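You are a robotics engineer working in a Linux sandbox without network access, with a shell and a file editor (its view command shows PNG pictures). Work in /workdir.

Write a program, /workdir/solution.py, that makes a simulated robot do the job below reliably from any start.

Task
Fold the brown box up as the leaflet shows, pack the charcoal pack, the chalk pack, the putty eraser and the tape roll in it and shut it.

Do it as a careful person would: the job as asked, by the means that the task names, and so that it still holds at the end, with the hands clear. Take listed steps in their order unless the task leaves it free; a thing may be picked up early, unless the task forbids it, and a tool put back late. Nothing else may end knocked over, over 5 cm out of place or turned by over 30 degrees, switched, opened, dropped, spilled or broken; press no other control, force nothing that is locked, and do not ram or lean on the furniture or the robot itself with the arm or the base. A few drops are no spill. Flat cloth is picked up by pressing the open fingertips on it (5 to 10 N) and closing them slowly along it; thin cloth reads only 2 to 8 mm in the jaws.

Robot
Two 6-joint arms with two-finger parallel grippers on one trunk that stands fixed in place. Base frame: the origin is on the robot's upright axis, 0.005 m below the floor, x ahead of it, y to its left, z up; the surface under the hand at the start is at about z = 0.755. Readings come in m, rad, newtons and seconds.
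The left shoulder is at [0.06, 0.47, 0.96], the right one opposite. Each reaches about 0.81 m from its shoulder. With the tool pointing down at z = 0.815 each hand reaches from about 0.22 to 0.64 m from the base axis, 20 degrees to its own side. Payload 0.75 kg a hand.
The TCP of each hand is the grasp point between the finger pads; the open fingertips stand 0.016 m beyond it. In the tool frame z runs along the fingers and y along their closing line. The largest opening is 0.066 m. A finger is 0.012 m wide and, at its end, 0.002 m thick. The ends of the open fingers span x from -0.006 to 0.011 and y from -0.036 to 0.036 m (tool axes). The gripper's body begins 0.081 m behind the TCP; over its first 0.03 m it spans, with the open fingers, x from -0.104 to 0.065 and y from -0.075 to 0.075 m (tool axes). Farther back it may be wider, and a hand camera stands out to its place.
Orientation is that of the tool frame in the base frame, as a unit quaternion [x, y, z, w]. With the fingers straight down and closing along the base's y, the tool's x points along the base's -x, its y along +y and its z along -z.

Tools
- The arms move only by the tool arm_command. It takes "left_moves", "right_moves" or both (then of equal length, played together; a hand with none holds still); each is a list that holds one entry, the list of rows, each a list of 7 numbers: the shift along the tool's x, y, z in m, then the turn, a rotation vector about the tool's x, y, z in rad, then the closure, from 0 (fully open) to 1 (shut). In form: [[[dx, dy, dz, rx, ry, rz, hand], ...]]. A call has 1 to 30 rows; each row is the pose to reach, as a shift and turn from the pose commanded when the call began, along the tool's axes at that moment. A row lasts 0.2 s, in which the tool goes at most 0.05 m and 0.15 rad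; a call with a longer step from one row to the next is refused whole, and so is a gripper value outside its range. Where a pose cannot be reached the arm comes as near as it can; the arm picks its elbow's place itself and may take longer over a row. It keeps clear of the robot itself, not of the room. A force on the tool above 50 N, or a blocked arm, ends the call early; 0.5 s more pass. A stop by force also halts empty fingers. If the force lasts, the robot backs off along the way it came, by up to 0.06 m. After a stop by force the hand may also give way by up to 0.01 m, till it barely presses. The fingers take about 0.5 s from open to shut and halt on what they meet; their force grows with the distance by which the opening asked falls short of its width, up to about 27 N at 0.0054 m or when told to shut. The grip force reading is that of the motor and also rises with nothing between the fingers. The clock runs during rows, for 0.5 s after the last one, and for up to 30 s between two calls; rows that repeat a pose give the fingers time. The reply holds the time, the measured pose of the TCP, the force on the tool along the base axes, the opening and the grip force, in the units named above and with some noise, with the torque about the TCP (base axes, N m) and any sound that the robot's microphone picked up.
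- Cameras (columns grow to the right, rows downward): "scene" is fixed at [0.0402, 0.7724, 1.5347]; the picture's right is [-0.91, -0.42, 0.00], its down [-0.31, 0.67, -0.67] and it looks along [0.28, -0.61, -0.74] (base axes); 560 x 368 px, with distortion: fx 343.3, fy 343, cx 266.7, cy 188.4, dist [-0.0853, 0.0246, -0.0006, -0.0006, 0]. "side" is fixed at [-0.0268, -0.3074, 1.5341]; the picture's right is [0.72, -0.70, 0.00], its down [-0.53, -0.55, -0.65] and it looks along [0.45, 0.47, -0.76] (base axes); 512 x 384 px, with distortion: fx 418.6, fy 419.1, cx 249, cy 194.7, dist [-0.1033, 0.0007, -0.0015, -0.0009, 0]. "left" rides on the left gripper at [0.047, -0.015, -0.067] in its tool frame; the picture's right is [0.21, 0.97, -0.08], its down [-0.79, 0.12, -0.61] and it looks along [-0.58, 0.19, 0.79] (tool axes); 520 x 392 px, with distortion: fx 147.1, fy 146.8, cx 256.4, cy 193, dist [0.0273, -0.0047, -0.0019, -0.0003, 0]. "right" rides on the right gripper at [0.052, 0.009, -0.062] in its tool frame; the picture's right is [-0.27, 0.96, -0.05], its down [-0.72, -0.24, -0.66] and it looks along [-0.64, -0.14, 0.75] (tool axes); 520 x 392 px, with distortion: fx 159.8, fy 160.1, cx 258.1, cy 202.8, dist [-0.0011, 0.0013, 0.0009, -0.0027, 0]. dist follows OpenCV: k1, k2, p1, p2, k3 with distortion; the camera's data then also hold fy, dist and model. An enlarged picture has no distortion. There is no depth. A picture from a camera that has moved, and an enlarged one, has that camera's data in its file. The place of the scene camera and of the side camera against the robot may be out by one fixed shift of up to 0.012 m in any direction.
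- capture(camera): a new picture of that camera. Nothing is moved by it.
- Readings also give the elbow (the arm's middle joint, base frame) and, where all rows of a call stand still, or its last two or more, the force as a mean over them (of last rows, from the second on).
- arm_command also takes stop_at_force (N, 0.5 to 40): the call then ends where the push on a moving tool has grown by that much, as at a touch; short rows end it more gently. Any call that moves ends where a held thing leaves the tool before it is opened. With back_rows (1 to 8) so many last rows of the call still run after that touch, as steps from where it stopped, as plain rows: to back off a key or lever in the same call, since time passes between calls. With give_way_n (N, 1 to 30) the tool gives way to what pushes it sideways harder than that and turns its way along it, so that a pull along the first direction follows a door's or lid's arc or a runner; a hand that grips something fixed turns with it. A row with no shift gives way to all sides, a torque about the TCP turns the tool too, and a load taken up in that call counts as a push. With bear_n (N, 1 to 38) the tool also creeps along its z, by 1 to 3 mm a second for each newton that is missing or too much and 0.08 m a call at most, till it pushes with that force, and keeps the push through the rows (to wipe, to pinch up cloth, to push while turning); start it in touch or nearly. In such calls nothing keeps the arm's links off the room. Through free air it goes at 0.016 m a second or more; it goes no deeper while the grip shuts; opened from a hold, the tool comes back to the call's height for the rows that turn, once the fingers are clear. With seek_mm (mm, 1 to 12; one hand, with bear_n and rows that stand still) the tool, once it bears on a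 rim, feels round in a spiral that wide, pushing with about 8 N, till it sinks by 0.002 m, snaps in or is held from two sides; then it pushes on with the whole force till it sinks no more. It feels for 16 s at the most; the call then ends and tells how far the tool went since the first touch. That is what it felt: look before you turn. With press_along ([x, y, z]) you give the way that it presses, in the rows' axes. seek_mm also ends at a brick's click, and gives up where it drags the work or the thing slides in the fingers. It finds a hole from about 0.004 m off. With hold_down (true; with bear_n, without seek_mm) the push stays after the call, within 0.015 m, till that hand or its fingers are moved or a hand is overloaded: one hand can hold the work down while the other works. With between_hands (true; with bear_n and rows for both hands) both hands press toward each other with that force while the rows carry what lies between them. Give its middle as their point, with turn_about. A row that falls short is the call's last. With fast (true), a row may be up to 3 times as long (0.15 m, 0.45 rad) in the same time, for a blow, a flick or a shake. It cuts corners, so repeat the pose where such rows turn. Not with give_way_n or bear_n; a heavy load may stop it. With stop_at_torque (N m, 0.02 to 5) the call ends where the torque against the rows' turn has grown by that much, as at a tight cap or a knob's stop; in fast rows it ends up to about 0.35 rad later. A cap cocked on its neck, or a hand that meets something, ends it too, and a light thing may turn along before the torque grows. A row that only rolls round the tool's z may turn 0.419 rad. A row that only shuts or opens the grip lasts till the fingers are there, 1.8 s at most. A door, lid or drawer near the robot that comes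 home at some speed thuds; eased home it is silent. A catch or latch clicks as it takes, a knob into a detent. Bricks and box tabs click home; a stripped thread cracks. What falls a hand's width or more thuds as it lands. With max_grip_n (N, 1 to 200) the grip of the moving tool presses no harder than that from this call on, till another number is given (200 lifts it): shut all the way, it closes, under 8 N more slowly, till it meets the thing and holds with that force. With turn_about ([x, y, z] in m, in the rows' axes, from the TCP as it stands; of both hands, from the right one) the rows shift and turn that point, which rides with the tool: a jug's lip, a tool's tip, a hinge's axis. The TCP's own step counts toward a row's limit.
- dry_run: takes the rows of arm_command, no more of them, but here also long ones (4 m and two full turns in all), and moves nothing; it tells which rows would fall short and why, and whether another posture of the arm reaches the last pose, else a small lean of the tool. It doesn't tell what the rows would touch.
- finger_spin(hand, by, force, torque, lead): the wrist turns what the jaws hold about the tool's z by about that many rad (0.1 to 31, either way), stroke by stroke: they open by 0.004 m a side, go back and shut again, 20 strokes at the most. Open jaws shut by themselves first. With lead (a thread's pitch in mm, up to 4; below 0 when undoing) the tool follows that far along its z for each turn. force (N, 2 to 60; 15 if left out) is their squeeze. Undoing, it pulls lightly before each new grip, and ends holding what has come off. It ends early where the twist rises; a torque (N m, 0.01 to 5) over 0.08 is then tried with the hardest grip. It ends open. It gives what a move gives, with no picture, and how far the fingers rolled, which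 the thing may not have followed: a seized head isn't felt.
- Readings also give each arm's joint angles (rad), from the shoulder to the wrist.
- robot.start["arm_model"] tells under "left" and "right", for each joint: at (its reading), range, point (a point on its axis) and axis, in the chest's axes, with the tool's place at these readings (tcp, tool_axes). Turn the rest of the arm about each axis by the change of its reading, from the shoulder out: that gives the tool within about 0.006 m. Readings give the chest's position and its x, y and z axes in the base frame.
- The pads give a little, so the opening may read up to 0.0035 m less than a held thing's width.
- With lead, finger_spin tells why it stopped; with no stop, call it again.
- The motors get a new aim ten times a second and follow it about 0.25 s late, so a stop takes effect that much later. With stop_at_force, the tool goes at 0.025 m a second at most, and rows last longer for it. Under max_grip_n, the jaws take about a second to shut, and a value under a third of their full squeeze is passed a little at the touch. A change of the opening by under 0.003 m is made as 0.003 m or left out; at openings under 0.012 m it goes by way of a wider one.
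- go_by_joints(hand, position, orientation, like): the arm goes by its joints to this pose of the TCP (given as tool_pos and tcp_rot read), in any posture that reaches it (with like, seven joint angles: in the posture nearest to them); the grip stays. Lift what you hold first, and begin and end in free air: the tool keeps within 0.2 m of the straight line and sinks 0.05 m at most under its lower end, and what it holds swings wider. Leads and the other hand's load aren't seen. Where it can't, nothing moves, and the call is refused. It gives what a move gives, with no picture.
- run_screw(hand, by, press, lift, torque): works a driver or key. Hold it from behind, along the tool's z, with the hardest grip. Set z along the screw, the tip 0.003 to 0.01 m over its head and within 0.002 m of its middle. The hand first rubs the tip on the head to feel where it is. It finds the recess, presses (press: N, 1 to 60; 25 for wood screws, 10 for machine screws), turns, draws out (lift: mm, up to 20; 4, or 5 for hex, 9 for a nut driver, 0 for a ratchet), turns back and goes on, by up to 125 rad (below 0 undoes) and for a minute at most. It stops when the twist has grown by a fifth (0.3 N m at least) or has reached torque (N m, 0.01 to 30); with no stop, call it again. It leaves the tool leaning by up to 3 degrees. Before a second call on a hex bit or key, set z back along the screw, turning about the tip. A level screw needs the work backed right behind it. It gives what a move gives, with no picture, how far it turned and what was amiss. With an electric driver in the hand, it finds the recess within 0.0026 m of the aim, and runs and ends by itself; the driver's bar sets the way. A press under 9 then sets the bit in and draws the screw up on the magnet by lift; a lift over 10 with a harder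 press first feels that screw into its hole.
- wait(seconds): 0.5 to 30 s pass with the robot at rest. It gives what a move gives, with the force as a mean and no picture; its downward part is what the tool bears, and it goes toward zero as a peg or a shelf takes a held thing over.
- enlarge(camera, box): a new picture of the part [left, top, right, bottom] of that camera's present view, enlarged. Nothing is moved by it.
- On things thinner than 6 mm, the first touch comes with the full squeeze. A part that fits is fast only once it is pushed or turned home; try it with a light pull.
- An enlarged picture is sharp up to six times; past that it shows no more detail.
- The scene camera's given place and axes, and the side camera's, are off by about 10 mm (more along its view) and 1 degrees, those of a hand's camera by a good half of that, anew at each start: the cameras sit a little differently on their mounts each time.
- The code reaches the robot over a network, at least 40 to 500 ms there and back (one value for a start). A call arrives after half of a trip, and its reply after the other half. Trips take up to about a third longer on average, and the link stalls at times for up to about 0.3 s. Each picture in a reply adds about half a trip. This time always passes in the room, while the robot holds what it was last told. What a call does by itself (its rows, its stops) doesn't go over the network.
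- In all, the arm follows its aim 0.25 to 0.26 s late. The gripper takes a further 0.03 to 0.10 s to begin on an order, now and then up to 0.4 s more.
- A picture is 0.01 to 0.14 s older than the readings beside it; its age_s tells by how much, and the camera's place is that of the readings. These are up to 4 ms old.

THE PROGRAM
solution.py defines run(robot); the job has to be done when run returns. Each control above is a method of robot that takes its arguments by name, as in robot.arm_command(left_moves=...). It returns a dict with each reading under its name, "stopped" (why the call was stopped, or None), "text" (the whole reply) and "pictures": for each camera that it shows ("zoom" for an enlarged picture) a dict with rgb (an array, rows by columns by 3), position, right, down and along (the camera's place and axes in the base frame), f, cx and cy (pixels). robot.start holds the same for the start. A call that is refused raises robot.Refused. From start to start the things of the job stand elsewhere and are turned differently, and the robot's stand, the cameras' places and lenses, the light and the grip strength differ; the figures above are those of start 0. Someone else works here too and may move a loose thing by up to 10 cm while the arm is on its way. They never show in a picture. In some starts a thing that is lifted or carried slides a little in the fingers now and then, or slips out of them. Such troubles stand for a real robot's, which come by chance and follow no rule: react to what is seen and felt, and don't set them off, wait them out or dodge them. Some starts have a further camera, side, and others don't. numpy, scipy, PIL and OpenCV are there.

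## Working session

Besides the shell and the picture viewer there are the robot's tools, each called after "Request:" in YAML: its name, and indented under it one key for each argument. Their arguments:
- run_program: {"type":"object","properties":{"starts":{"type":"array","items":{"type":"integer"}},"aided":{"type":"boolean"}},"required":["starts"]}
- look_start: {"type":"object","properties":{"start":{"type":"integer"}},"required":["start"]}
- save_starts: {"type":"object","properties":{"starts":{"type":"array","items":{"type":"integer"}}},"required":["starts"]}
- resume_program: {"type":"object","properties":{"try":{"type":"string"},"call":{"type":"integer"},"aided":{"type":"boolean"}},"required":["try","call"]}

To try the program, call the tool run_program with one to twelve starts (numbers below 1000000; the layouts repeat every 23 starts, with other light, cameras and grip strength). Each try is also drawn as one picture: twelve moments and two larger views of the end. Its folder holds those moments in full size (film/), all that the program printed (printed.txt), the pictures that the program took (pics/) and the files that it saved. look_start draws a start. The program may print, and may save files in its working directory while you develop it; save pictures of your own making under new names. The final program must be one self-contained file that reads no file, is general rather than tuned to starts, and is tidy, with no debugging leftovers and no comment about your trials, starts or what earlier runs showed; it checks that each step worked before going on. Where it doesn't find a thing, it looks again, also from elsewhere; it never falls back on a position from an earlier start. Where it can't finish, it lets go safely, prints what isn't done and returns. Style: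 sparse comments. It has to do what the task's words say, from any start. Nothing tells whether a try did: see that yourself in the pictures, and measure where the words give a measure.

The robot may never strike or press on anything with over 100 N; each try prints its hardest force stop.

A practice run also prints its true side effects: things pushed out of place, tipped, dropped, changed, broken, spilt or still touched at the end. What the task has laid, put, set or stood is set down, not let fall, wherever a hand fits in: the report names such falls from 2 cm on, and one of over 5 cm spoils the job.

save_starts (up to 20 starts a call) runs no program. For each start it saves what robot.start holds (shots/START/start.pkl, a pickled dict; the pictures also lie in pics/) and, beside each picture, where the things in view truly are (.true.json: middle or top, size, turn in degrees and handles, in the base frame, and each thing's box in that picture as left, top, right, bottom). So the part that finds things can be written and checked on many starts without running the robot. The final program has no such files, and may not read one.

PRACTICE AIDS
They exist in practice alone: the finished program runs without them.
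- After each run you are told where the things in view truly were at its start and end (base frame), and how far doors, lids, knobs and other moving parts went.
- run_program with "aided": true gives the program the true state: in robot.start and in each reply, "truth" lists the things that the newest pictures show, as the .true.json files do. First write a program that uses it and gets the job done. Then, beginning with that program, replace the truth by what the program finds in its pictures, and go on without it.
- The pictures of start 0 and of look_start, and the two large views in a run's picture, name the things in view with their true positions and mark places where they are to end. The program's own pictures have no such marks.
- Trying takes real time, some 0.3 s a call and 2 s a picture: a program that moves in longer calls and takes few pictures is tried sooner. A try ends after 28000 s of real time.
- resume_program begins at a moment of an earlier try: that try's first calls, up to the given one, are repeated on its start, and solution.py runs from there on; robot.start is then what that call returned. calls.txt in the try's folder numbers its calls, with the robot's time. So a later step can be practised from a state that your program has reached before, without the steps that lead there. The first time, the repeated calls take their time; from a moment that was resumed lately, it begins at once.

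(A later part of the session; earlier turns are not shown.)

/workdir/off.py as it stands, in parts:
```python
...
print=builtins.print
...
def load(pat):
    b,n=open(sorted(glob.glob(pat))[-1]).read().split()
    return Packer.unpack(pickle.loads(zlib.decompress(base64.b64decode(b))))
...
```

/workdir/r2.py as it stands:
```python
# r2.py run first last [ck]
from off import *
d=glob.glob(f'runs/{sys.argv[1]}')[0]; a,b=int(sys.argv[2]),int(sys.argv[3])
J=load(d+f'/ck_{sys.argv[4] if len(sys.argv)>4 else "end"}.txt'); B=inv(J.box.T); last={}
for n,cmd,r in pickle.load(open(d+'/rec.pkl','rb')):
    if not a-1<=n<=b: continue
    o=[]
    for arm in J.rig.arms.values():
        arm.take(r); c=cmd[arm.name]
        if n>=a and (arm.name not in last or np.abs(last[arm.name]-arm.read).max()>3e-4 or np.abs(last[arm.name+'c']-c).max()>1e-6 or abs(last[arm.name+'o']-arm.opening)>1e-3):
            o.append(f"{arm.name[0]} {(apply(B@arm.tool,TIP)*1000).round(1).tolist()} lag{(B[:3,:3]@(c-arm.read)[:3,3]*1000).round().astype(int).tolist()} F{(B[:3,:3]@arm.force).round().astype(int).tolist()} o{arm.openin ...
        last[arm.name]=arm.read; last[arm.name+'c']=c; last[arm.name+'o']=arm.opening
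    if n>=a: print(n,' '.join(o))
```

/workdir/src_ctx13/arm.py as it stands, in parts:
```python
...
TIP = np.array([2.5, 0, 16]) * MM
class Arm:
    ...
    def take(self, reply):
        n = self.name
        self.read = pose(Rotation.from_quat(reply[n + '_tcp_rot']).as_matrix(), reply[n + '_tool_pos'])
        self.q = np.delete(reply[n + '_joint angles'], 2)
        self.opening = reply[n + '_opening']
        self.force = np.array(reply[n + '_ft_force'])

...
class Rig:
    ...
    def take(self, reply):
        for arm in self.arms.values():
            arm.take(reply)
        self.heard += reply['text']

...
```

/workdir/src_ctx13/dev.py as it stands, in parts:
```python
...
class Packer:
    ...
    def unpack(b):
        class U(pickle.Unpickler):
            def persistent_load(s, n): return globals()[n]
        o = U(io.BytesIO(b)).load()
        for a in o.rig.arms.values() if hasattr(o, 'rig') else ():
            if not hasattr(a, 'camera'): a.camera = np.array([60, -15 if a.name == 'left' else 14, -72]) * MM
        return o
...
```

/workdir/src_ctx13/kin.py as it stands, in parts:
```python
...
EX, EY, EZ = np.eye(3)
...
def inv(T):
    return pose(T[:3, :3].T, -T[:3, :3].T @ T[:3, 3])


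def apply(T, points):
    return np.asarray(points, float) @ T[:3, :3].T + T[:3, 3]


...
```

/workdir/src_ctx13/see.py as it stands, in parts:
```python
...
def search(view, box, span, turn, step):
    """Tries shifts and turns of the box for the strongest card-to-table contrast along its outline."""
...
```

View /workdir/runs/095_start205/film.png

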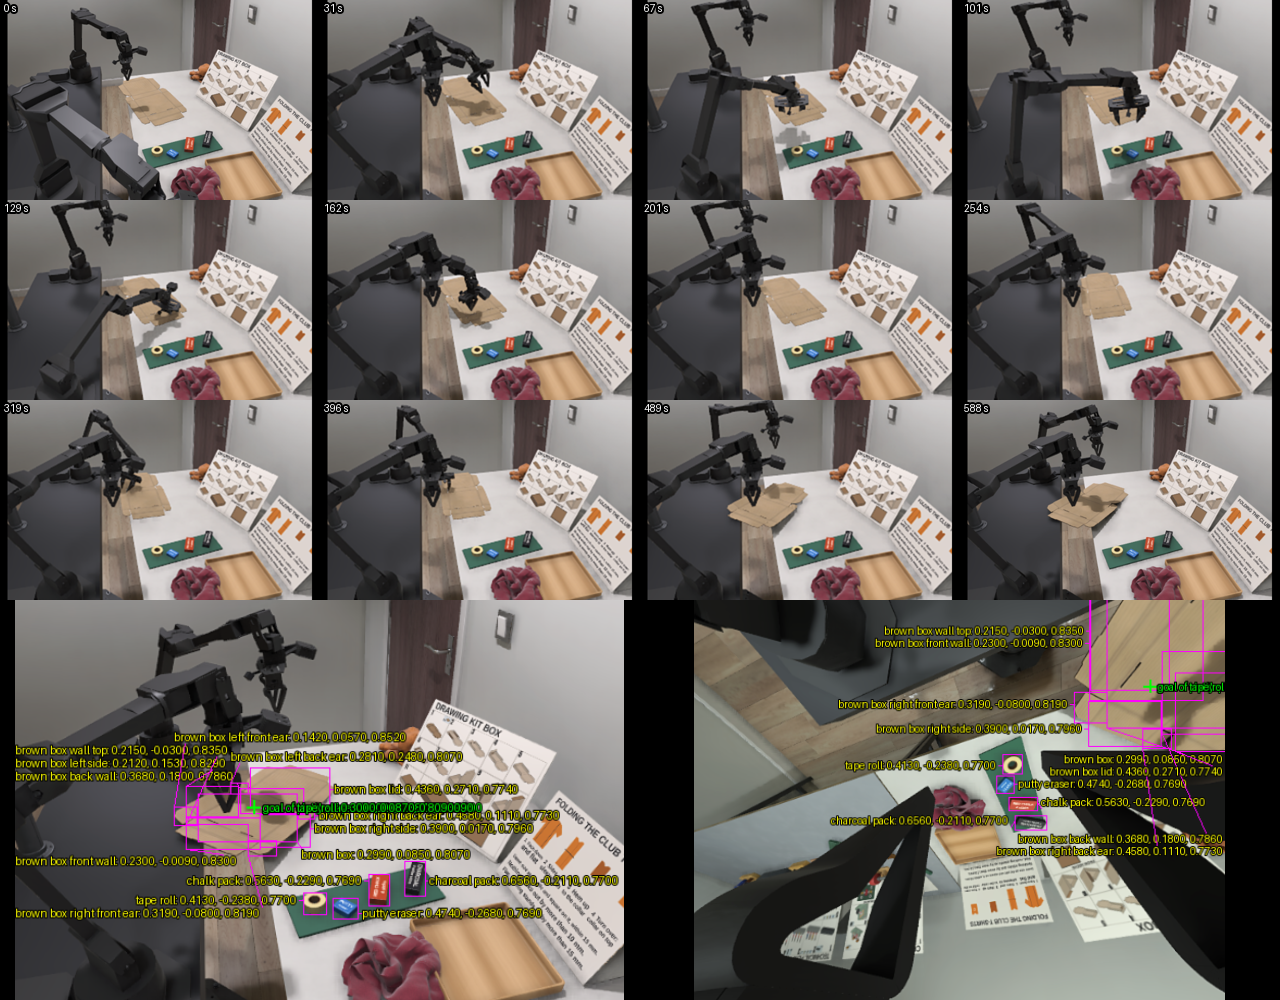

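```bash
cd /workdir && python3 r2.py 095_start205 124 136 00; echo; python3 - <<'E'
import sys; sys.argv=['x']
from off import *
d='runs/095_start205'
for lk,a,b in (('0143',148,159),('0190',196,207),('0214',219,232)):
    J=load(d+'/ck_00.txt'); L=Packer.unpack(open(f'{d}/look{lk}.pkl','rb').read()); B=inv(L['true'].T)
    for n,cmd,r in pickle.load(open(d+'/rec.pkl','rb')):
        if a<=n<=b:
            arm=J.left; arm.take(r); c=cmd['left']
            f=[(apply(B@arm.tool,TIP+EY*s*arm.opening/2)*1000).round(1).tolist() for s in (-1,1)]
            print(n,f,f"lag{(B[:3,:3]@(c-arm.read)[:3,3]*1000).round().astype(int).tolist()} F{(B[:3,:3]@arm.force).round().astype(int).tolist()} o{arm.opening*1000:.1f} g{r['left_grip_force']:.0f}".replace(', ',','))
    print()
E
```

```text
124 l [-109.2,111.8,8.3] lag[3,-4,3] F[-7,8,3] o56.6 g0
125 l [-109.0,113.0,-0.0] lag[0,-1,0] F[1,-1,7] o56.6 g0
126 l [-108.9,113.0,-0.2] lag[-1,1,-2] F[-2,3,12] o56.6 g0
127 l [-108.9,112.6,0.2] lag[5,-6,11] F[-2,2,-2] o42.5 g4
128 l [-109.8,111.8,-1.4] lag[5,-2,0] F[-9,10,10] o40.7 g0
129 l [-109.7,111.9,-1.4] lag[-1,4,-5] F[2,-4,12] o40.3 g0
130 l [-109.2,112.1,-1.3] lag[-1,4,-5] F[-1,0,10] o38.5 g21
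131 l [-117.7,214.2,-0.7] lag[6,-3,9] F[9,-8,-9] o38.5 g21
132 l [-113.5,212.9,7.0] lag[3,-2,6] F[7,-4,-2] o31.4 g0 r [-325.1,-400.5,334.7] lag[0,0,4] F[-1,-1,-3] o65.5 g0
133 l [-112.0,212.9,11.8] lag[5,-2,3] F[-11,6,5] o31.4 g0 r [-326.5,-400.9,334.6] lag[-2,-2,7] F[4,1,1] o65.5 g0
134 l [-116.3,215.0,7.2] lag[7,-4,11] F[11,-7,-9] o31.8 g0
135 l [-117.3,214.8,10.1] lag[7,-4,10] F[11,-6,-6] o51.1 g0
136 l [-116.8,214.2,74.7] lag[7,-5,12] F[1,0,-11] o51.8 g0

148 [[-83.1, 113.9, 2.1], [-138.9, 114.3, -0.5]] lag[0,0,-1] F[1,0,7] o55.9 g0
149 [[-83.4, 114.1, 1.3], [-139.3, 114.6, -1.2]] lag[-2,1,-1] F[-4,1,7] o55.9 g1
150 [[-90.6, 114.2, 1.2], [-131.9, 114.5, -0.7]] lag[6,-2,6] F[-1,-1,-1] o41.4 g4
151 [[-88.6, 113.2, -1.0], [-128.6, 113.5, -1.0]] lag[4,-1,0] F[-11,4,5] o40.0 g0
152 [[-88.6, 113.4, -1.6], [-128.6, 113.7, -1.4]] lag[-3,2,-2] F[6,-3,10] o40.0 g0
153 [[-89.5, 113.5, -1.6], [-128.0, 113.8, -1.4]] lag[-3,2,-2] F[7,-4,9] o38.5 g20
154 [[-97.4, 112.5, 0.0], [-135.9, 112.5, 0.1]] lag[4,-3,9] F[11,-3,-10] o38.5 g21
155 [[-100.2, 111.7, 0.9], [-129.2, 111.8, 13.9]] lag[4,-1,6] F[8,-3,-2] o31.8 g0
156 [[-99.7, 111.3, 2.5], [-118.1, 111.4, 27.9]] lag[3,0,2] F[-13,2,7] o31.4 g0
157 [[-101.4, 112.8, 0.3], [-126.5, 112.9, 19.2]] lag[6,-2,12] F[13,-4,-9] o31.4 g0
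158 [[-94.7, 112.2, 0.1], [-136.2, 112.6, 29.2]] lag[6,-2,9] F[11,-2,-4] o50.7 g0
159 [[-90.4, 112.2, 75.7], [-142.2, 112.4, 75.6]] lag[6,-4,11] F[0,0,-11] o51.8 g0

196 [[-82.0, 112.4, 2.5], [-137.8, 113.0, -0.1]] lag[0,0,0] F[3,0,7] o55.9 g0
197 [[-82.8, 112.6, 1.3], [-138.7, 113.3, -1.2]] lag[-1,1,-1] F[0,-2,5] o55.9 g0
198 [[-90.5, 113.0, 1.1], [-130.0, 113.5, -0.8]] lag[5,-3,6] F[-3,4,-5] o39.6 g0
199 [[-87.0, 112.1, -1.5], [-127.0, 112.6, -1.5]] lag[3,0,1] F[-11,3,4] o40.0 g0
200 [[-87.0, 112.4, -1.8], [-127.0, 112.9, -1.7]] lag[-3,2,-2] F[-2,-2,8] o40.0 g1
201 [[-87.7, 112.7, -1.8], [-126.2, 113.1, -1.7]] lag[-3,2,-2] F[-1,-1,9] o38.5 g20
202 [[-97.1, 111.9, -0.5], [-135.6, 111.9, -0.4]] lag[5,-3,9] F[12,-4,-9] o38.5 g21
203 [[-98.0, 111.7, 1.9], [-124.1, 111.9, 20.1]] lag[4,-1,6] F[8,-2,-3] o31.8 g0
204 [[-99.2, 112.0, 1.8], [-117.8, 112.2, 27.6]] lag[4,-1,3] F[-13,3,5] o31.8 g0
205 [[-100.7, 113.1, 0.1], [-126.1, 113.1, 19.2]] lag[6,-3,12] F[13,-2,-10] o31.8 g0
206 [[-93.8, 112.0, -0.2], [-135.4, 112.4, 28.8]] lag[7,-2,9] F[10,-3,-4] o50.7 g0
207 [[-91.2, 111.4, 75.1], [-143.0, 111.8, 74.7]] lag[8,-3,12] F[1,-2,-12] o51.8 g0

219 [[-80.8, 112.4, 10.1], [-137.3, 113.3, 7.4]] lag[4,-2,2] F[-9,4,5] o56.6 g0
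220 [[-81.4, 113.1, 1.3], [-137.9, 113.5, -1.2]] lag[-1,0,0] F[2,0,8] o56.6 g0
221 [[-81.2, 113.2, 1.1], [-138.2, 113.6, -1.6]] lag[-3,1,-1] F[2,-2,6] o57.0 g1
222 [[-88.8, 113.2, 1.0], [-131.3, 113.5, -0.9]] lag[5,-2,6] F[2,-1,-1] o42.5 g4
223 [[-87.9, 112.0, 1.0], [-128.2, 112.5, 0.9]] lag[4,0,-2] F[-15,4,14] o40.3 g0
224 [[-87.7, 112.1, 0.9], [-128.4, 112.4, 1.0]] lag[-3,3,-5] F[-2,-1,18] o40.7 g0
225 [[-90.2, 113.5, -1.6], [-128.7, 113.8, -1.4]] lag[-2,1,-3] F[-3,0,15] o38.5 g20
226 [[-98.9, 111.7, -0.0], [-137.4, 111.1, -0.0]] lag[5,-4,9] F[10,-3,-9] o38.5 g21
227 [[-96.4, 110.3, 1.5], [-118.9, 110.1, 32.8]] lag[2,0,0] F[-12,2,9] o38.5 g21
228 [[-96.4, 110.3, 1.5], [-118.9, 110.1, 32.8]] lag[2,0,0] F[-12,2,9] o38.5 g21
229 [[-97.6, 111.1, 0.0], [-128.4, 110.8, 23.1]] lag[5,-2,10] F[13,-3,-8] o38.5 g21
230 [[-93.6, 110.9, -0.4], [-136.0, 110.5, 29.4]] lag[5,-1,9] F[12,-3,-4] o51.8 g0
231 [[-90.7, 110.5, 74.8], [-143.2, 109.8, 74.5]] lag[7,-3,12] F[1,0,-12] o52.5 g0
232 [[-118.7, -42.5, 146.2], [-157.1, 11.1, 146.1]] lag[1,-3,3] F[-4,7,-1] o65.9 g0
```

```bash
cd /workdir && cat src/plan.py | sed -n 1,201p
```

```text
def hand_spheres():
    """x, y, z, radius in the tool frame, and how far each moves along y with the finger gap."""
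    spheres = []
    for depth, r in ((1, 1), (8, 2.5), (17, 4), (28, 6), (42, 8), (58, 11), (76, 15)):
        for x in (r - np.clip(2.3 + 0.384 * depth, 6, 28), np.clip(7.3 + 0.23 * depth, 11, 23) - r):
            spheres += [(x, f * (0.123 * depth + r), 16 - depth, r, f * 500) for f in (-1, 1)]
    spheres += [(x, y, -96, 16, 0) for x in (-16, 16) for y in (-60, -36, -12, 12, 36, 60)]
    spheres += [(-52, 0, -108, 20, 0), (-90, 0, -112, 31, 0)] + [(0, 0, z, 38, 0) for z in (-135, -168, -200)]
    return np.array(spheres) * MM


SPHERES = hand_spheres()
FINGER_ENDS, FINGERS = 12, 28
TRUNK_FRONT, TRUNK_TOP = 0.19, 0.86


def solid_distance(frames, low, high, points):
    local = (points - frames[:, None, :3, 3]) @ frames[:, :3, :3]
    return np.linalg.norm(np.maximum(np.maximum(low[:, None] - local, local - high[:, None]), 0), axis=2).min(0)


def trunk_distance(points):
    return np.hypot(np.maximum(points[:, 0] - TRUNK_FRONT, 0), np.maximum(points[:, 2] - TRUNK_TOP, 0))


def raised(T, height):
    return pose(None, EZ * height * MM) @ T


def backed(T, distance):
    return T @ pose(None, -EZ * distance * MM)


class Mover:
    """Moves the arms clear of the table, the trunk, the box, the things and each other."""

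    def __init__(self, robot):
        self.rig = Rig(robot)
        self.left, self.right = self.rig.left, self.rig.right
        self.box = self.board = None
        self.things = {}
        self.far_limit = 0.63
        self.chance = np.random.default_rng(0)

    def other(self, arm):
        return self.right if arm is self.left else self.left

    @property
    def table(self):
        return self.box.T[2, 3] - HALF_CARD

    @staticmethod
    def shape(arm, q, gap):
        T, _, joints = arm.kin.chain(q)
        hand = apply(T, SPHERES[:, :3] + np.outer(SPHERES[:, 4] * gap, EY))
        forearm = joints[3] + np.outer(np.linspace(0.1, 1, 8), joints[2] - joints[3])
        radii = np.r_[SPHERES[:, 3], 0.015, np.full(8, 0.046), np.zeros(len(arm.load))]
        return np.vstack([hand, apply(T, arm.camera), forearm, apply(T, arm.load)]), radii

    def clearance_test(self, arm, touching=False, box=None, beside=None):
        """Gives the least distance of a posture from all obstacles. When touching, the fingers may meet box and table."""
        other = self.other(arm)
        there, radii = map(np.concatenate, zip(*[self.shape(other, q, FULL_GAP) for q in beside or [other.aim]]))
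        frames = (box or self.box).frames()
        solids = [*self.things.values(), self.board or Thing(pose(), np.zeros(3))]
        things, sizes = np.array([t.T for t in solids]), np.array([t.size for t in solids]) / 2
        ends, fingers = (FINGER_ENDS, FINGERS) if touching else (0, 0)

        def clearance(q, gap):
            P, r = self.shape(arm, q, gap)
            height = P[:, 2] - self.table
            return min((height - r)[ends:].min() + 0.01 * touching,
                       (trunk_distance(P) - r).min(),
                       (self.far_limit + 0.25 * height - P[:, 0] - r).min(),
                       (np.linalg.norm(P[:, None] - there, axis=2) - r[:, None] - radii).min() - 0.012,
                       (solid_distance(frames, PANEL_LOW, PANEL_HIGH, P[fingers:]) - r[fingers:]).min(),
                       (solid_distance(things, -sizes, sizes, P[ends:]) - r[ends:] - 0.01 * (r[ends:] > 0.0155)).min())
        return clearance

    def can_push(self, arm, T, push):
        """A push takes a command well beyond the pose, and that too has to stay clear of the trunk."""
        if arm.kin.margin(T) <= 0:
            return False
        P, r = self.shape(arm, arm.solve(T) + arm.torque(arm.solve(T), push) / arm.STIFFNESS, 0)
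        return (trunk_distance(P) - r).min() > -0.005

    def ease(self, arm, poses, gap, clearance):
        """1 if the arm gets through these poses with room to spare, below 0 if it does not."""
        score, last = 1.0, None
        for T in poses:
            margin = arm.kin.margin(T)
            if margin < 0.08:
                return -1.0
            q = arm.kin.inverse(T)
            if last is not None and np.abs(q - last).max() > 1.6:
                return -1.0
            score, last = min(score, (margin - 0.08) / 0.25, clearance(q, gap) / 0.012), q
        return score

    def ranked(self, arm, options, poses_of, gap=FULL_GAP, box=None, beside=None, touching=True):
        """options: (cost, option). Yields those whose poses the arm gets through, cheap and easy ones first."""
        clearance = self.clearance_test(arm, touching, box, beside)
        found = []
        for cost, option in sorted(options, key=lambda o: o[0]):
            while found and found[-1][0] >= 1 - cost:
                yield found.pop()[1]
            score = self.ease(arm, poses_of(option), gap, clearance)
            if score > 0:
                found = sorted(found + [(score - cost, option)], key=lambda o: o[0])
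        yield from (option for _, option in reversed(found))

    def choose(self, arm, *args, **keys):
        for option in self.ranked(arm, *args, **keys):
            return option
        raise OutOfReach(f'no posture of the {arm.name} arm suits this step')

    def choose_both(self, arm, options, poses_of, other_options, other_poses_of, meanwhile=slice(None), box=None):
        """An option for each arm such that the other one keeps clear of this one's poses."""
        for option in self.ranked(arm, options, poses_of, 25 * MM, box):
            beside = [arm.solve(T) for T in poses_of(option)[meanwhile]]
            for second in self.ranked(self.other(arm), other_options, other_poses_of, 0, box, beside):
                return option, second
        raise OutOfReach('the hands are in each other\'s way')

    def home(self, arm):
        return hand_pose(arm.kin.shoulder + [0.2, 0.17 * arm.kin.sense, 0.13], EY)

    def travel(self, arm, T, gap=None):
        gap = arm.gap if gap is None else gap
        clearance, q0, q1 = self.clearance_test(arm), arm.aim, arm.solve(T)
        ends = [(q, clearance(q, gap) - 0.002) for q in (q0, q1)]

        def span(a, b):
            return np.linalg.norm((b - a) * [1, 1, 1, 0.5, 0.5, 0.3])

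        def free(a, b):
            """The way may be narrow only near an end that is narrow itself."""
            return all(clearance(q, gap) >= min(0.02, *(room + 0.03 * span(q, end) for end, room in ends))
                       for q in np.linspace(b, a, 2 + int(span(a, b) / 0.03), endpoint=False))

        def detours(X):
            poses = [raised(X, max(0, self.table + level - X[2, 3]) / MM) for level in (0.08, 0.13, 0.2, 0.3)] + [backed(X, 60), self.home(arm)]
            poses += [shifted(raised(X, 60), self.chance.normal(0, 1, 6) * np.repeat([0.05, 0.25], 3) * (1 + i / 60)) for i in range(90)]
            return (arm.kin.inverse(X) for X in poses if arm.kin.margin(X) > 0.03)

        if free(q0, q1):
            return self.rig.swing(arm, [q1], gap)
        outward, inward = [q0], [q1]
        for a, b in zip(detours(arm.goal), detours(T)):
            pairs = []
            if free(q0, a):
                pairs, outward = [(a, q) for q in inward[:12]], outward + [a]
            if free(q1, b):
                pairs, inward = pairs + [(q, b) for q in outward[:12]], inward + [b]
            for pair in pairs:
                if free(*pair):
                    return self.rig.swing(arm, [*pair, q1], gap)
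        raise OutOfReach(f'the {arm.name} arm finds no free way')

    def park(self, arm):
        if not np.allclose(arm.goal, self.home(arm), atol=1e-3):
            self.travel(arm, self.home(arm), FULL_GAP)
        self.rig.refresh(arm)

    def approach(self, arm, T, gap, distance=55, short=8):
        self.travel(arm, raised(T, distance), gap)
        self.rig.move(arm, [raised(T, short)])
        self.rig.settle(arm, axes=(1, 1, 0.5))
        self.rig.move(arm, [T], step=3 * MM)

    def touch(self, arm, T):
        """Feels down for the surface near this pose; gives the arm's readings for the lowest point of the fingertips."""
        self.approach(arm, raised(T, 8), 0, 45, 6)
        free = arm.error()[2]
        for height in np.arange(5.5, -15, -2.5):
            self.rig.move(arm, [raised(T, height)])
            if free - arm.error()[2] > 3.5 * MM:
                break
        corners = apply(arm.read, np.array([(x, y, 16) for x in (-6, 11) for y in (-2, 2)]) * MM)
        found = arm, arm.q, corners[apply(arm.correction(arm.q), corners)[:, 2].argmin()]
        self.rise(arm, 50)
        return found

    def rise(self, arm, height=60):
        self.rig.move(arm, [raised(arm.goal, height)])

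    @staticmethod
    def toward_shoulder(arm, point):
        return unit((arm.kin.shoulder - point) * [1, 1, 0])

    def leaning(self, arm, tip, turn=0.0, least=0.0, way=None):
        """Fingertips at tip, the wrist leaning toward the shoulder as little as the reach allows; turn rolls the hand."""
        way = self.toward_shoulder(arm, tip) if way is None else way
        for lean in np.arange(least, 76, 1.5):
            R = hand_pose(tip, np.cross(way, EZ), way * lean * DEG)[:3, :3] @ rot(EZ * turn * DEG)
            T = pose(R, tip - R @ TIP)
            if np.linalg.norm(T[:3, 3] - R[:, 2] * arm.kin.HAND - arm.kin.shoulder) < 0.586:
                break
        return T
```

```bash
cd /workdir && ls runs/095_start205/pics | sed -n '/^23[0-9]/p;/^24[0-9]/p' | tr '\n' ' '; cat t16.py; cat src/watch.py | sed -n 95,212p; cat src/main.py
```

```text
245_left.json 245_left.png 247_left.json 247_left.png 248_zoom.json 248_zoom.png 249_zoom.json 249_zoom.png # t16.py RUN call... : montage of the pictures taken at these calls
exec(open('off.py').read())
d=glob.glob('runs/'+sys.argv[1])[0]; ims=[cv2.resize(picture(d,int(n))[0]['rgb'],(520,392)) for n in sys.argv[2:]]
if len(ims)%2: ims.append(0*ims[0])
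Image.fromarray(np.vstack([np.hstack(ims[i:i+2]) for i in range(0,len(ims),2)])).save('v/m.png')
            scores, boxes = zip(*[search(v, guess, (0.17, 0.28), 60 * DEG, 14 * MM) for v in views])
            if max(scores) > 0.55:
                self.box = boxes[0 if scores[0] > 0.55 else np.argmax(scores)]
                return views
        raise Trouble('the box is not to be seen')

    def survey(self):
        """Calibrates cameras and arms on the flat blank, and finds what else is on the table."""
        for errors in [cam.mount for cam in self.fixed.values()] + [x for arm in (self.left, self.right) for x in (arm.mount, arm.offsets)]:
            errors[:] = 0
        views = self.find_box()
        for arm, stations in ((self.left, ((0, 150, 100, 25), (-90, 120, 170, 40), (80, 130, -130, 10), (90, -110, 140, 35), (-90, -110, 60, 15),
                                           (-100, 100, -100, 30), (0, -130, 100, -15), (0, 280, -150, 30))),
                              (self.right, ((-40, -140, -100, 45), (-90, -110, -170, 35), (0, -290, -60, 20),
                                            (40, -290, -150, 25), (-60, -290, 150, 10)))):
            views += [self.view_from(arm, self.at(u, v), bearing, 0.22, slant) for u, v, bearing, slant in stations]
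            self.park(arm)
        views += [self.snapshot(self.right)] + self.overviews(self.at(0, 0), 0.4)
        self.box = calibrate(views, self.box)
        if np.mean([agreement([v], self.box) > 0.35 for v in views]) < 0.8:
            raise Trouble('the pictures of the box do not agree')
        self.edge = find_table_edge(views, self.box)
        self.far_limit = max(self.far_limit, self.edge[0] + 0.2 * self.edge[1] + FREE_DEPTH)
        self.board = find_board(views, self.box)
        close = self.board_views(((-70, 0, -90), (70, 0, -110)))
        self.board = find_board(close + views[-6:], self.box)
        self.find_things(close + views[-3:])
        touches = []
        for arm, spots in ((self.right, ((-75, -150), (30, -150), (-75, -40))), (self.left, ((-75, -120), (75, -120), (75, 120), (-75, 120)))):
            for u, v in spots:
                options = [(abs(turn) / 900, self.leaning(arm, self.at(u, v, 1.5), turn)) for turn in (0, 90, -90)]
                for T in self.ranked(arm, options, lambda T: [T, raised(T, 50)], 0):
                    touches.append(self.touch(arm, T))
                    break
            self.park(arm)
        touched = self.box = calibrate(views, self.box, touches)
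        self.look({})
        if np.linalg.norm((self.box.T - touched.T)[:3, 3]) > 25 * MM:
            raise Trouble('the box has moved')
        return views

    def look(self, creases, panels=None):
        """Measures the box's place and these creases (name: one or several likely angles, and by how much they may be out)."""
        expected = {name: np.mean(angles) for name, (angles, _) in creases.items()}
        for bearings, enough in (((215, 125), 0.66), ((170, 80, 250), 0.6), ((215, 125), 0.5)):
            guess = self.box = self.box.bent(expected)
            target = np.mean([guess.point(k, *PANELS[k][3].mean(0) / MM) for k in panels or creases or ['base']], 0)
            views = [self.view_from(self.left, target, bearing) for bearing in bearings] + self.overviews(self.at(0, 50, 30), 0.28)
            self.box = track(views, guess, creases)
            share = agreement(views, self.box)
            if share > enough and np.linalg.norm((self.box.T - guess.T)[:3, 3]) < 0.05:
                return views
            if share < 0.5:
                self.find_box()
        raise Trouble('the box does not look as it should')

    def confirm(self, name, least, creases, panels=None):
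        self.look(creases, panels)
        if self.box.angles[name] < least:
            raise Trouble('a fold springs back too far')

    def resting(self, thing):
        """Puts the thing at the height of what lies under it."""
        centre = thing.T[:3, 3]
        centre[2] = self.table + 4 * MM
        if self.board_distance([centre]) == 0:
            centre[2] += 4 * MM
        elif panel_at(apply(inv(self.box.T), centre)[:2]) != 0:
            centre[2] -= 3 * MM
        centre[2] += thing.size[2] / 2 - 0.5 * MM
        return thing

    def find_things(self, views):
        step = 3 * MM
        points = grid((0.18, -0.42), (0.78, max(self.box.T[1, 3], 0.1) + 0.2), step, self.table + 24 * MM)
        flat = points.reshape(-1, 3)
        near = np.linalg.norm(flat - self.box.T[:3, 3], axis=1) < 0.24
        near |= self.board.distance(flat) < 0.13 if self.board else True
        allowed = (near & (flat[:, 0] > self.edge[0] + self.edge[1] * flat[:, 1])).reshape(points.shape[:2])
        self.things = {}
        for name in KINDS:
            for guess in islice(spot_thing(views, name, self.box, points, step, allowed), 3):
                thing, clearness = fit_thing(views, name, self.resting(guess), self.box)
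                if clearness > 0.6:
                    self.things[name] = thing
                    break

    def board_views(self, stations):
        middle = self.board.T[:3, 3] if self.board else self.at(0, -250)
        views = [self.view_from(self.right, middle + np.array([x, y, 0]) * MM, bearing, 0.27, 20) for x, y, bearing in stations]
        self.park(self.right)
        return views

    def look_for_things(self):
        self.park(self.right)
        views = self.look({})
        self.park(self.left)
        for stations in (((-70, 0, -90), (70, 0, -110)), ((-130, -70, -140), (130, -70, -150), (-130, 90, -60), (130, 90, -110))):
            views += self.board_views(stations)
            self.find_things(views)
            if len(self.things) == len(KINDS):
                return views
        raise Trouble('not to be seen: ' + ', '.join(KINDS.keys() - self.things.keys()))

    def station(self, wish):
        """The place nearest to the wished one where the box stands on the table, clear of the board."""
        P = apply(inv(self.box.T), placed(self.box.frames()[EDGE_PANEL], EDGE_POINT))[::4]
        self.wish, corners = wish, np.array([(-91.5, -96.5, 0), (-91.5, 96.5, 0)]) * MM
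        options = [(x, y, yaw) for x in np.arange(-0.01, 0.12, 0.005) for y in np.arange(0, 0.25, 0.005) for yaw in (-5, 0, 5)]
        for x, y, yaw in sorted(options, key=lambda o: math.hypot(1.5 * o[0], o[1], 0.002 * o[2])):
            T = pose(rot(EZ * yaw * DEG), [wish[0] + x, wish[1] + y, self.box.T[2, 3]])
            near = apply(T, corners)
            if (near[:, 0] - self.edge[0] - self.edge[1] * near[:, 1]).min() > 4 * MM and self.board_distance(apply(T, P)) > 22 * MM:
                return T
        return self.box.T

    def board_distance(self, points):
        return self.board.distance(points).min() if self.board else 1.0


class Job(Closer):
    def steps(self):
        """Each step of the leaflet: its name, how it is done, and the creases that it leaves in doubt if it fails."""
        yield 'finding the box', self.survey, None
        first = -1 if self.at(-114, 112)[0] > 0.315 else 1
        for name in (('side', first), ('side', -first)):
            yield 'raising the sides', partial(self.raise_side, name), {name: (40, 25)}
        for name in (('front ear', -1), ('front ear', 1)):
            yield 'turning the front ears in', partial(self.turn_ear, name), {name: (55, 30)}
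        yield 'raising the front wall', self.raise_front, {'front': (30, 20), 'top': (5, 5)}
        yield 'folding the inner wall over', self.crease_inner, {'front': (range(33, 62, 7), 3), 'top': ((4, 14), 4), 'inner': (35, 15)}
        yield 'locking the front wall', self.lock_front, CURLED_ANYHOW
        for name in (('back ear', -1), ('back ear', 1)):
            yield 'turning the back ears in', partial(self.turn_ear, name), {name: (55, 30)}
        yield 'raising the back wall', self.raise_back, {'back': (20, 14)}
        yield 'pressing the tabs home', partial(self.seat_tabs, self.right), {}
        for step, name in product((self.start_wing, self.fold_wing), (('wing', -1), ('wing', 1))):
            yield 'folding the lid wings in', partial(step, name), {'back': (28, 6), name: (50, 25)}
        yield 'folding the flap in', self.fold_flap, {'back': (28, 6), 'flap': (35, 25)}
        for count in range(1, len(KINDS) + 1):
            yield 'packing the things', partial(self.pack, count), {}
        yield 'shutting the lid', self.shut, None

    def set_down(self, arm):
        while arm.opening > 10 * MM and arm.error()[2] > -6 * MM and apply(arm.goal, arm.load)[:, 2].min() > self.table:
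            self.rise(arm, -6)
        arm.load = np.zeros((0, 3))

    def free_hand(self, arm):
        """Lets go and draws back slowly, as the fingers may be caught."""
        arm.relax()
        gap = min(arm.opening + (16 if len(arm.load) else 40) * MM, FULL_GAP) if arm.opening > 1 * MM else 0
        with suppress(Trouble):
            if len(arm.load):
                self.set_down(arm)
            self.open_upward(arm, gap)
        for back in (45, 20, 0, 0):
            arm.relax()
            try:
                return self.rig.move(arm, [raised(arm.goal, 8), backed(raised(arm.goal, 60 - back), back)], gap, step=3 * MM)
            except Stopped:
                gap *= 0.8
            except OutOfReach:
                pass

    def stand_back(self):
        for arm in (self.right, self.left):
            arm.relax()
            if arm.tool[2, 3] < self.table + 0.28:
                self.free_hand(arm)
        self.park(self.right)
        self.park(self.left)

    def persist(self, step, doubts, tries=6):
        cramped = False
        for attempt in range(tries):
            try:
                if attempt:
                    self.stand_back()
                if attempt and doubts is not None:
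                    self.look(doubts)
                if cramped and min(self.box.angles['side', side] for side in (-1, 1)) > 60:
                    self.bring_to(self.wish + self.chance.normal(0, (0.008, 0.025)) * (attempt > 1), 0)
                return step()
            except (Trouble, self.rig.robot.Refused) as trouble:
                cramped = isinstance(trouble, OutOfReach)
                if attempt == tries - 1:
                    raise


def run(robot):
    job, task = Job(robot), 'starting'
    try:
        job.wake()
        for task, step, doubts in job.steps():
            job.persist(step, doubts)
    except (Trouble, robot.Refused) as trouble:
        print(f'Not done: {task} and the steps after it ({trouble}).')
    with suppress(Trouble, robot.Refused):
        job.stand_back()
```

```bash
cd /workdir && python3 t16.py 095_start205 245 247 248 249; sed -n 55,95p src/watch.py; sed -n 1,60p src/box.py
```

```text
    def snapshot(self, arm):
        return View(self.rig.robot.capture(camera=arm.name)['pictures'][arm.name], arm.mount, arm, self.blockers())

    def overviews(self, centre, radius):
        views = []
        for name, cam in self.fixed.items():
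            size = np.array(cam.rgb.shape[1::-1])
            middle = np.clip(cam.project(centre), 20, size - 20)
            half = radius / np.linalg.norm(centre - cam.T[:3, 3]) * cam.focal * [1, 0.8]
            window = np.r_[np.maximum(middle - half, 0), np.minimum(middle + half, size)].astype(int).tolist()
            views.append(View(self.rig.robot.enlarge(camera=name, box=window)['pictures']['zoom'], cam.mount, None, self.blockers()))
        return views

    def view_from(self, arm, target, bearing, distance=0.22, slant=25):
        """Takes a hand picture of the target from about this bearing (degrees)."""
        def station(option):
            turn, slant, distance = option
            way = rot(EZ * (bearing + turn) * DEG) @ EX
            T = hand_pose(target, np.cross(way, EZ), way * (slant - 10) * DEG)
            eye = target + distance * (math.sin(slant * DEG) * way + math.cos(slant * DEG) * EZ)
            return [pose(T[:3, :3], eye - T[:3, :3] @ HAND_CAMERA)]

        options = [(abs(turn) / 100 + abs(more) / 60 + 6 * far, (turn, slant + more, distance + far))
                   for turn in range(-180, 180, 20) for more in (0, -15, 15, 30) for far in (0, 0.05, 0.1, 0.18)]
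        self.travel(arm, station(self.choose(arm, options, station, touching=False))[0], FULL_GAP)
        self.rig.refresh(arm)
        return self.snapshot(arm)

    def wake(self):
        for arm in (self.left, self.right):
            self.rig.anchor(arm, pose(np.diag([-1., 1, -1]), arm.read[:3, 3] + 0.01 * EZ))
            arm.relax()

    def find_box(self):
        """Looks for the box all over the table."""
        guess = self.box = Box(pose(None, [*WORK_PLACE[:2], self.box.T[2, 3]]), self.box.angles)
        self.park(self.right)
        for bearing, shift in ((180, 0), (120, 0.12), (200, -0.12)):
            views = [self.view_from(self.left, WORK_PLACE + (0.06 + shift) * EY, bearing, 0.42, 15)] + self.overviews(WORK_PLACE, 0.55)
            scores, boxes = zip(*[search(v, guess, (0.17, 0.28), 60 * DEG, 14 * MM) for v in views])


class Camera:
    def __init__(self, picture):
        self.rgb = np.ascontiguousarray(picture['rgb'], np.uint8)
        u, _, vt = np.linalg.svd(np.c_[picture['right'], picture['down'], picture['along']])
        self.T = pose(u @ vt, picture['position'])
        self.focal = np.array([picture['f'], picture.get('fy', picture['f'])], float)
        self.centre = np.array([picture['cx'], picture['cy']], float)
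        self.dist = np.array(picture.get('dist', np.zeros(5)), float)
        r = np.linspace(0, 2.5, 251)
        slope = np.gradient(r * (1 + self.dist[0] * r ** 2 + self.dist[1] * r ** 4 + self.dist[4] * r ** 6), r)
        self.limit = r[np.argmax(np.r_[slope[:-1] < 0.55, True])] ** 2
        self.log = np.log(cv2.GaussianBlur(self.rgb.astype(np.float32), (0, 0), 0.8) + 25)

    def project(self, points):
        d = (np.asarray(points, float) - self.T[:3, 3]) @ self.T[:3, :3]
        depth = np.maximum(d[..., 2], 1e-4)
        x, y = d[..., 0] / depth, d[..., 1] / depth
        k1, k2, p1, p2, k3 = self.dist
        r2 = x * x + y * y
        c = np.minimum(r2, self.limit)
        gain = 1 + c * (k1 + c * (k2 + c * k3)) + np.minimum(r2 - c, 1)
        fade = c / np.maximum(r2, 1e-12)
        return np.stack([x * gain + fade * (2 * p1 * x * y + p2 * (r2 + 2 * x * x)),
                         y * gain + fade * (p1 * (r2 + 2 * y * y) + 2 * p2 * x * y)], -1) * self.focal + self.centre

    def edge(self, points, across, along):
        px = self.project(points)
        normal = units(self.project(points + 1e-4 * along) - px)[:, ::-1] * [1, -1]
        return px, normal * np.sign(np.sum(normal * (self.project(points + 1e-4 * across) - px), 1))[:, None]

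    def inside(self, px, border=2):
        h, w = self.rgb.shape[:2]
        return (px[..., 0] > border) & (px[..., 1] > border) & (px[..., 0] < w - 1 - border) & (px[..., 1] < h - 1 - border)


def sample(image, px):
    flat = np.clip(px.reshape(-1, px.shape[-2], 2), -1e4, 1e4).astype(np.float32)
    out = cv2.remap(image, flat[..., 0], flat[..., 1], cv2.INTER_LINEAR, borderMode=cv2.BORDER_REPLICATE)
    return out.reshape(px.shape[:-1] + image.shape[2:])


def mirrored(half):
    return half + [(-u, v) for u, v in half[::-1]]


def die_cut():
    """Panels of the blank in mm: parent, a point on the crease, its axis, outline. u runs across, v toward the lid."""
    panels = {
        'base': (None, (0, 0), EX, mirrored([(91.5, -96.5), (91.5, 96.5)])),
        'front': ('base', (0, -96.5), -EX, mirrored([(93, -141.5), (93, -96.5)])),
        'top': ('front', (0, -141.5), -EX, mirrored([(89, -148.5), (89, -141.5)])),
        'inner': ('top', (0, -148.5), -EX, mirrored([(33.5, -192), (35.5, -195), (65, -195), (67, -192), (86, -192), (89, -148.5)])),
        'back': ('base', (0, 96.5), EX, mirrored([(91.5, 96.5), (91.5, 141.5)])),
        'lid': ('back', (0, 141.5), EX, mirrored([(87.5, 141.5), (87.5, 324)])),
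        'flap': ('lid', (0, 324), EX, mirrored([(81.5, 324), (70, 360)])),
    }
    for s in (-1, 1):
        for name, parent, point, axis, outline in (Traceback (most recent call last):
  File "/workdir/t16.py", line 3, in <module>
    d=glob.glob('runs/'+sys.argv[1])[0]; ims=[cv2.resize(picture(d,int(n))[0]['rgb'],(520,392)) for n in sys.argv[2:]]
                                                         ~~~~~~~^^^^^^^^^^
  File "<string>", line 74, in picture
ValueError: 247 is not in list
```

View /workdir/v/m.png

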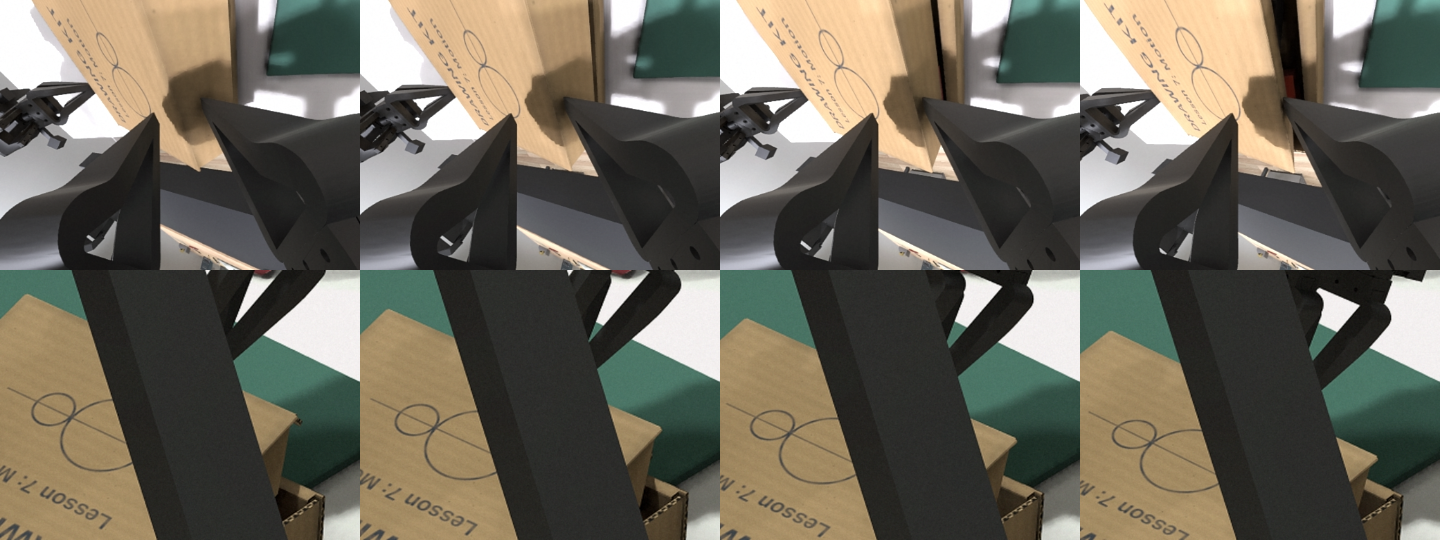

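```bash
cd /workdir && ls runs/095_start205/pics/*.png | wc -l; ls runs/095_start205/pics/ | grep png | tail -90 | tr '\n' ' '; sed -n 66,80p off.py; sed -n 60,68p src/box.py; sed -n 228,240p runs/095_start205/calls.txt
```

```text
123
192_left.png 194_left.png 195_zoom.png 196_zoom.png 218_left.png 221_left.png 222_zoom.png 223_zoom.png 245_left.png 247_left.png 248_zoom.png 249_zoom.png 270_left.png 272_left.png 273_zoom.png 274_zoom.png 277_left.png 278_zoom.png 279_zoom.png 281_left.png 282_zoom.png 283_zoom.png 285_left.png 286_zoom.png 287_zoom.png 292_left.png 294_left.png 295_zoom.png 296_zoom.png 298_left.png 299_zoom.png 300_zoom.png 303_left.png 304_zoom.png 305_zoom.png 307_left.png 308_zoom.png 309_zoom.png 313_left.png 315_left.png 316_zoom.png 317_zoom.png 320_left.png 321_zoom.png 322_zoom.png 324_left.png 325_zoom.png 326_zoom.png 328_left.png 329_zoom.png 330_zoom.png 334_left.png 336_left.png 337_zoom.png 338_zoom.png 341_left.png 342_zoom.png 343_zoom.png 345_left.png 346_zoom.png 347_zoom.png 349_left.png 350_zoom.png 351_zoom.png 355_left.png 357_left.png 358_zoom.png 359_zoom.png 362_left.png 363_zoom.png 364_zoom.png 366_left.png 367_zoom.png 368_zoom.png 370_left.png 371_zoom.png 372_zoom.png 375_left.png 377_left.png 378_zoom.png 379_zoom.png 381_left.png 382_zoom.png 383_zoom.png 386_left.png 387_zoom.png 388_zoom.png 390_left.png 391_zoom.png 392_zoom.png     c=J.clearance_test(arm,True,**k); out=[]
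    for T in poses:
        q=arm.kin.inverse(T)
        out.append('none' if q is None else f"m{arm.kin.margin(T):.2f}(j{np.argmin(np.minimum(q-arm.kin.low,arm.kin.high-q))}) c{c(q,gap)*1000:.0f}")
    return ' | '.join(out)
def picture(d,n):
    calls=[int(l.split()[0]) for l in open(d+'/calls.txt') if re.search('capture|enlarge',l)]
    pics=sorted((f for f in glob.glob(d+'/pics/*.png') if not os.path.basename(f).startswith('000_')),key=lambda f:int(os.path.basename(f).split('_')[0]))
    f=pics[calls.index(n)]; p=json.load(open(f[:-3]+'json')); p['rgb']=np.array(Image.open(f).convert('RGB')); return p,f.split('_')[-1][:-4]
        for name, parent, point, axis, outline in (
                ('side', 'base', (91.5, 0), -s * EY, [(91.5, -93.3), (136.5, -93.3), (136.5, 93.3), (91.5, 93.3)]),
                ('front ear', ('side', s), (114, -93.3), -EX, [(95, -151.5), (125, -151.5), (134.5, -131), (134.5, -93.3), (95, -93.3)]),
                ('back ear', ('side', s), (114, 93.3), EX, [(95, 93.3), (134.5, 93.3), (134.5, 125), (124.5, 145), (95, 145)]),
                ('wing', 'lid', (87.5, 230), -s * EY,
                 [(87.5, 147.5), (96.5, 150), (105.5, 157.5), (114.5, 170), (123.5, 187.5), (123.5, 303), (87.5, 317)])):
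            panels[name, s] = (parent, (s * point[0], point[1]), axis, [(s * u, v) for u, v in outline][::s])
    return {k: (p, np.r_[c, 0] * MM, a, np.array(o) * MM) for k, (p, c, a, o) in panels.items()}

228 409.8 s arm_command
229 411.4 s arm_command
230 412.4 s arm_command
231 415.6 s arm_command
232 418.7 s arm_command
233 418.8 s capture
234 423.3 s arm_command
235 423.4 s capture
236 423.6 s enlarge
237 423.8 s enlarge
238 426.1 s go_by_joints
239 429.7 s arm_command
240 429.8 s capture
```

```bash
cd /workdir && python3 t16.py 095_start205 233 235 236 237
```

```text
(no output)
```

View /workdir/v/m.png

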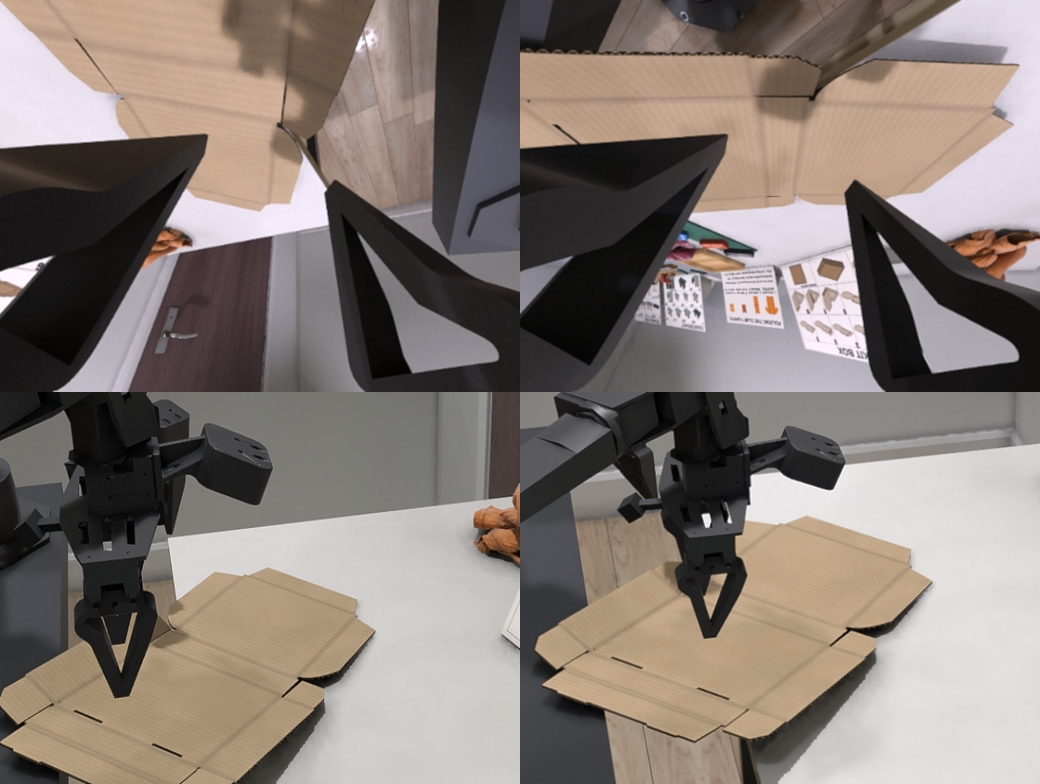

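```bash
cd /workdir && cat > t25.py <<'E'
import re,glob,sys
for d in sorted(sum([glob.glob(g) for g in sys.argv[1:]],[])):
    try: log=open(d+'/log.txt').read()
    except Exception: continue
    if 'CHECKPOINT 00' not in log: continue
    part=log.split('CHECKPOINT 00')[1].split('CHECKPOINT 02')[0]; out=[]
    for l in part.split('\n'):
        m=re.search(r'row (\d+).*held',l)
        if m: out.append('x'+m.group(1))
        m=re.search(r'LOOK.* (s[-+])=(-?\d+)',l)
        if m: out.append(m.group(1)[1]+m.group(2)+',')
        if 'TROUBLE' in l: out.append('T')
    print(d[5:],' '.join(out))
E
python3 t25.py 'runs/07*' 'runs/08*' 'runs/09*' | tail -45
```

```text
071_start10 -21, -38, -48, -79, +22, +38, +50, +79,
071_start7 -22, -39, -51, -81, +8, +15, +34, +47, +82,
071_start8 -27, -42, -82, +28, +43, +82,
071_start9 -22, -38, -49, -81, +22, +39, +50, +81,
073_start11 -28, -43, -78, +6, +14, +33, +47, +82,
073_start12 -21, -38, x21 -59, -81, +7, +6, +13, +33, +45, +82,
073_start7 -22, -38, -49, -81, +8, +14, +34, +47, x11 +82,
073_start9 -22, -39, -52, -81, +22, +38, +49, +81,
074_start12 -21, -38, x21 -59, -81, +6, +13, +32, +46, +82,
074_start13 -22, -37, -48, -81, +0, +0, +0, +7, x3 +7, +14, +33, +46, +82,
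074_start14 -28, -43, -81, +0, +7, +14, +34, +47, +81,
074_start17 -28, -43, -81, +7, +14, +20, +38, +50, +82,
074_start7 -22, -38, -49, -81, +7, +15, +34, +47, +82,
081_start46 -22, -38, -48, -81, +21, +38, x4 +56, +81,
081_start60 -22, -38, x20 -59, -81, +0, +7, +13, +33, +46, +82,
081_start61 -21, -38, x13 -59, -80, +-0, +0, +21, +38, +58, +81,
081_start62 +22, +39, +52, +81, -22, -38, x2 -59, -81,
081_start64 +21, +38, +51, +82, -0, -0, -28, -42, -78,
081_start65 -27, -42, -82, +28, +43, +82,
084_start47 -28, -42, x10 -82, +28, +40, +50, +82,
084_start48 -28, -44, -81, +28, +42, +82,
084_start49 -21, -38, x16 -59, -82, +21, +39, +59, +82,
084_start50 -21, -37, x15 -58, -81, +21, +38, +58, +81,
084_start51 -22, -38, -57, -81, +0, +22, +38, +52, +81,
084_start52 +22, +38, +50, +81, -22, -38, -49, -81,
087_start119 -22, -38, x5 -52, -82, +22, +38, +51, +82,
090_start119 -22, -38, -51, -82, +21, +39, +51, +82,
090_start133 +22, +40, +50, +82, -29, -43, -81,
090_start146 -28, -43, x11 -81, +28, +43, +82,
090_start149 -28, -43, -82, +7, +15, +34, +47, +82,
090_start150 -0, -21, -38, x13 -57, -81, +7, +13, +14, +32, +47, +81,
090_start151 -22, -38, x5 -52, -81, +7, +13, +18, +36, +49, +82,
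090_start153 -22, -38, -49, -81, +22, +39, +50, +82,
090_start157 -28, -43, -78, +28, +43, +82,
095_start201 x11 -1, -26, x1 -52, -81, x10 +0, x10 +0, x12 +2, +6, +10, +16, +35, x8 +57, +81,
095_start204 -0, -22, -38, x8 -57, -81, -81, +0, +7, +14, +10, +17, T +36, x23 +58, +82,
095_start205 x10 -1, x11 -1, x11 -0, x15 -5, T
095_start207 -22, -38, x11 -58, -81, +22, +40, x3 +59, +81,
095_start209 -28, -42, -81, +28, +42, +82,
095_start210 -22, -39, x27 -58, -81, +22, +39, +53, +82,
```

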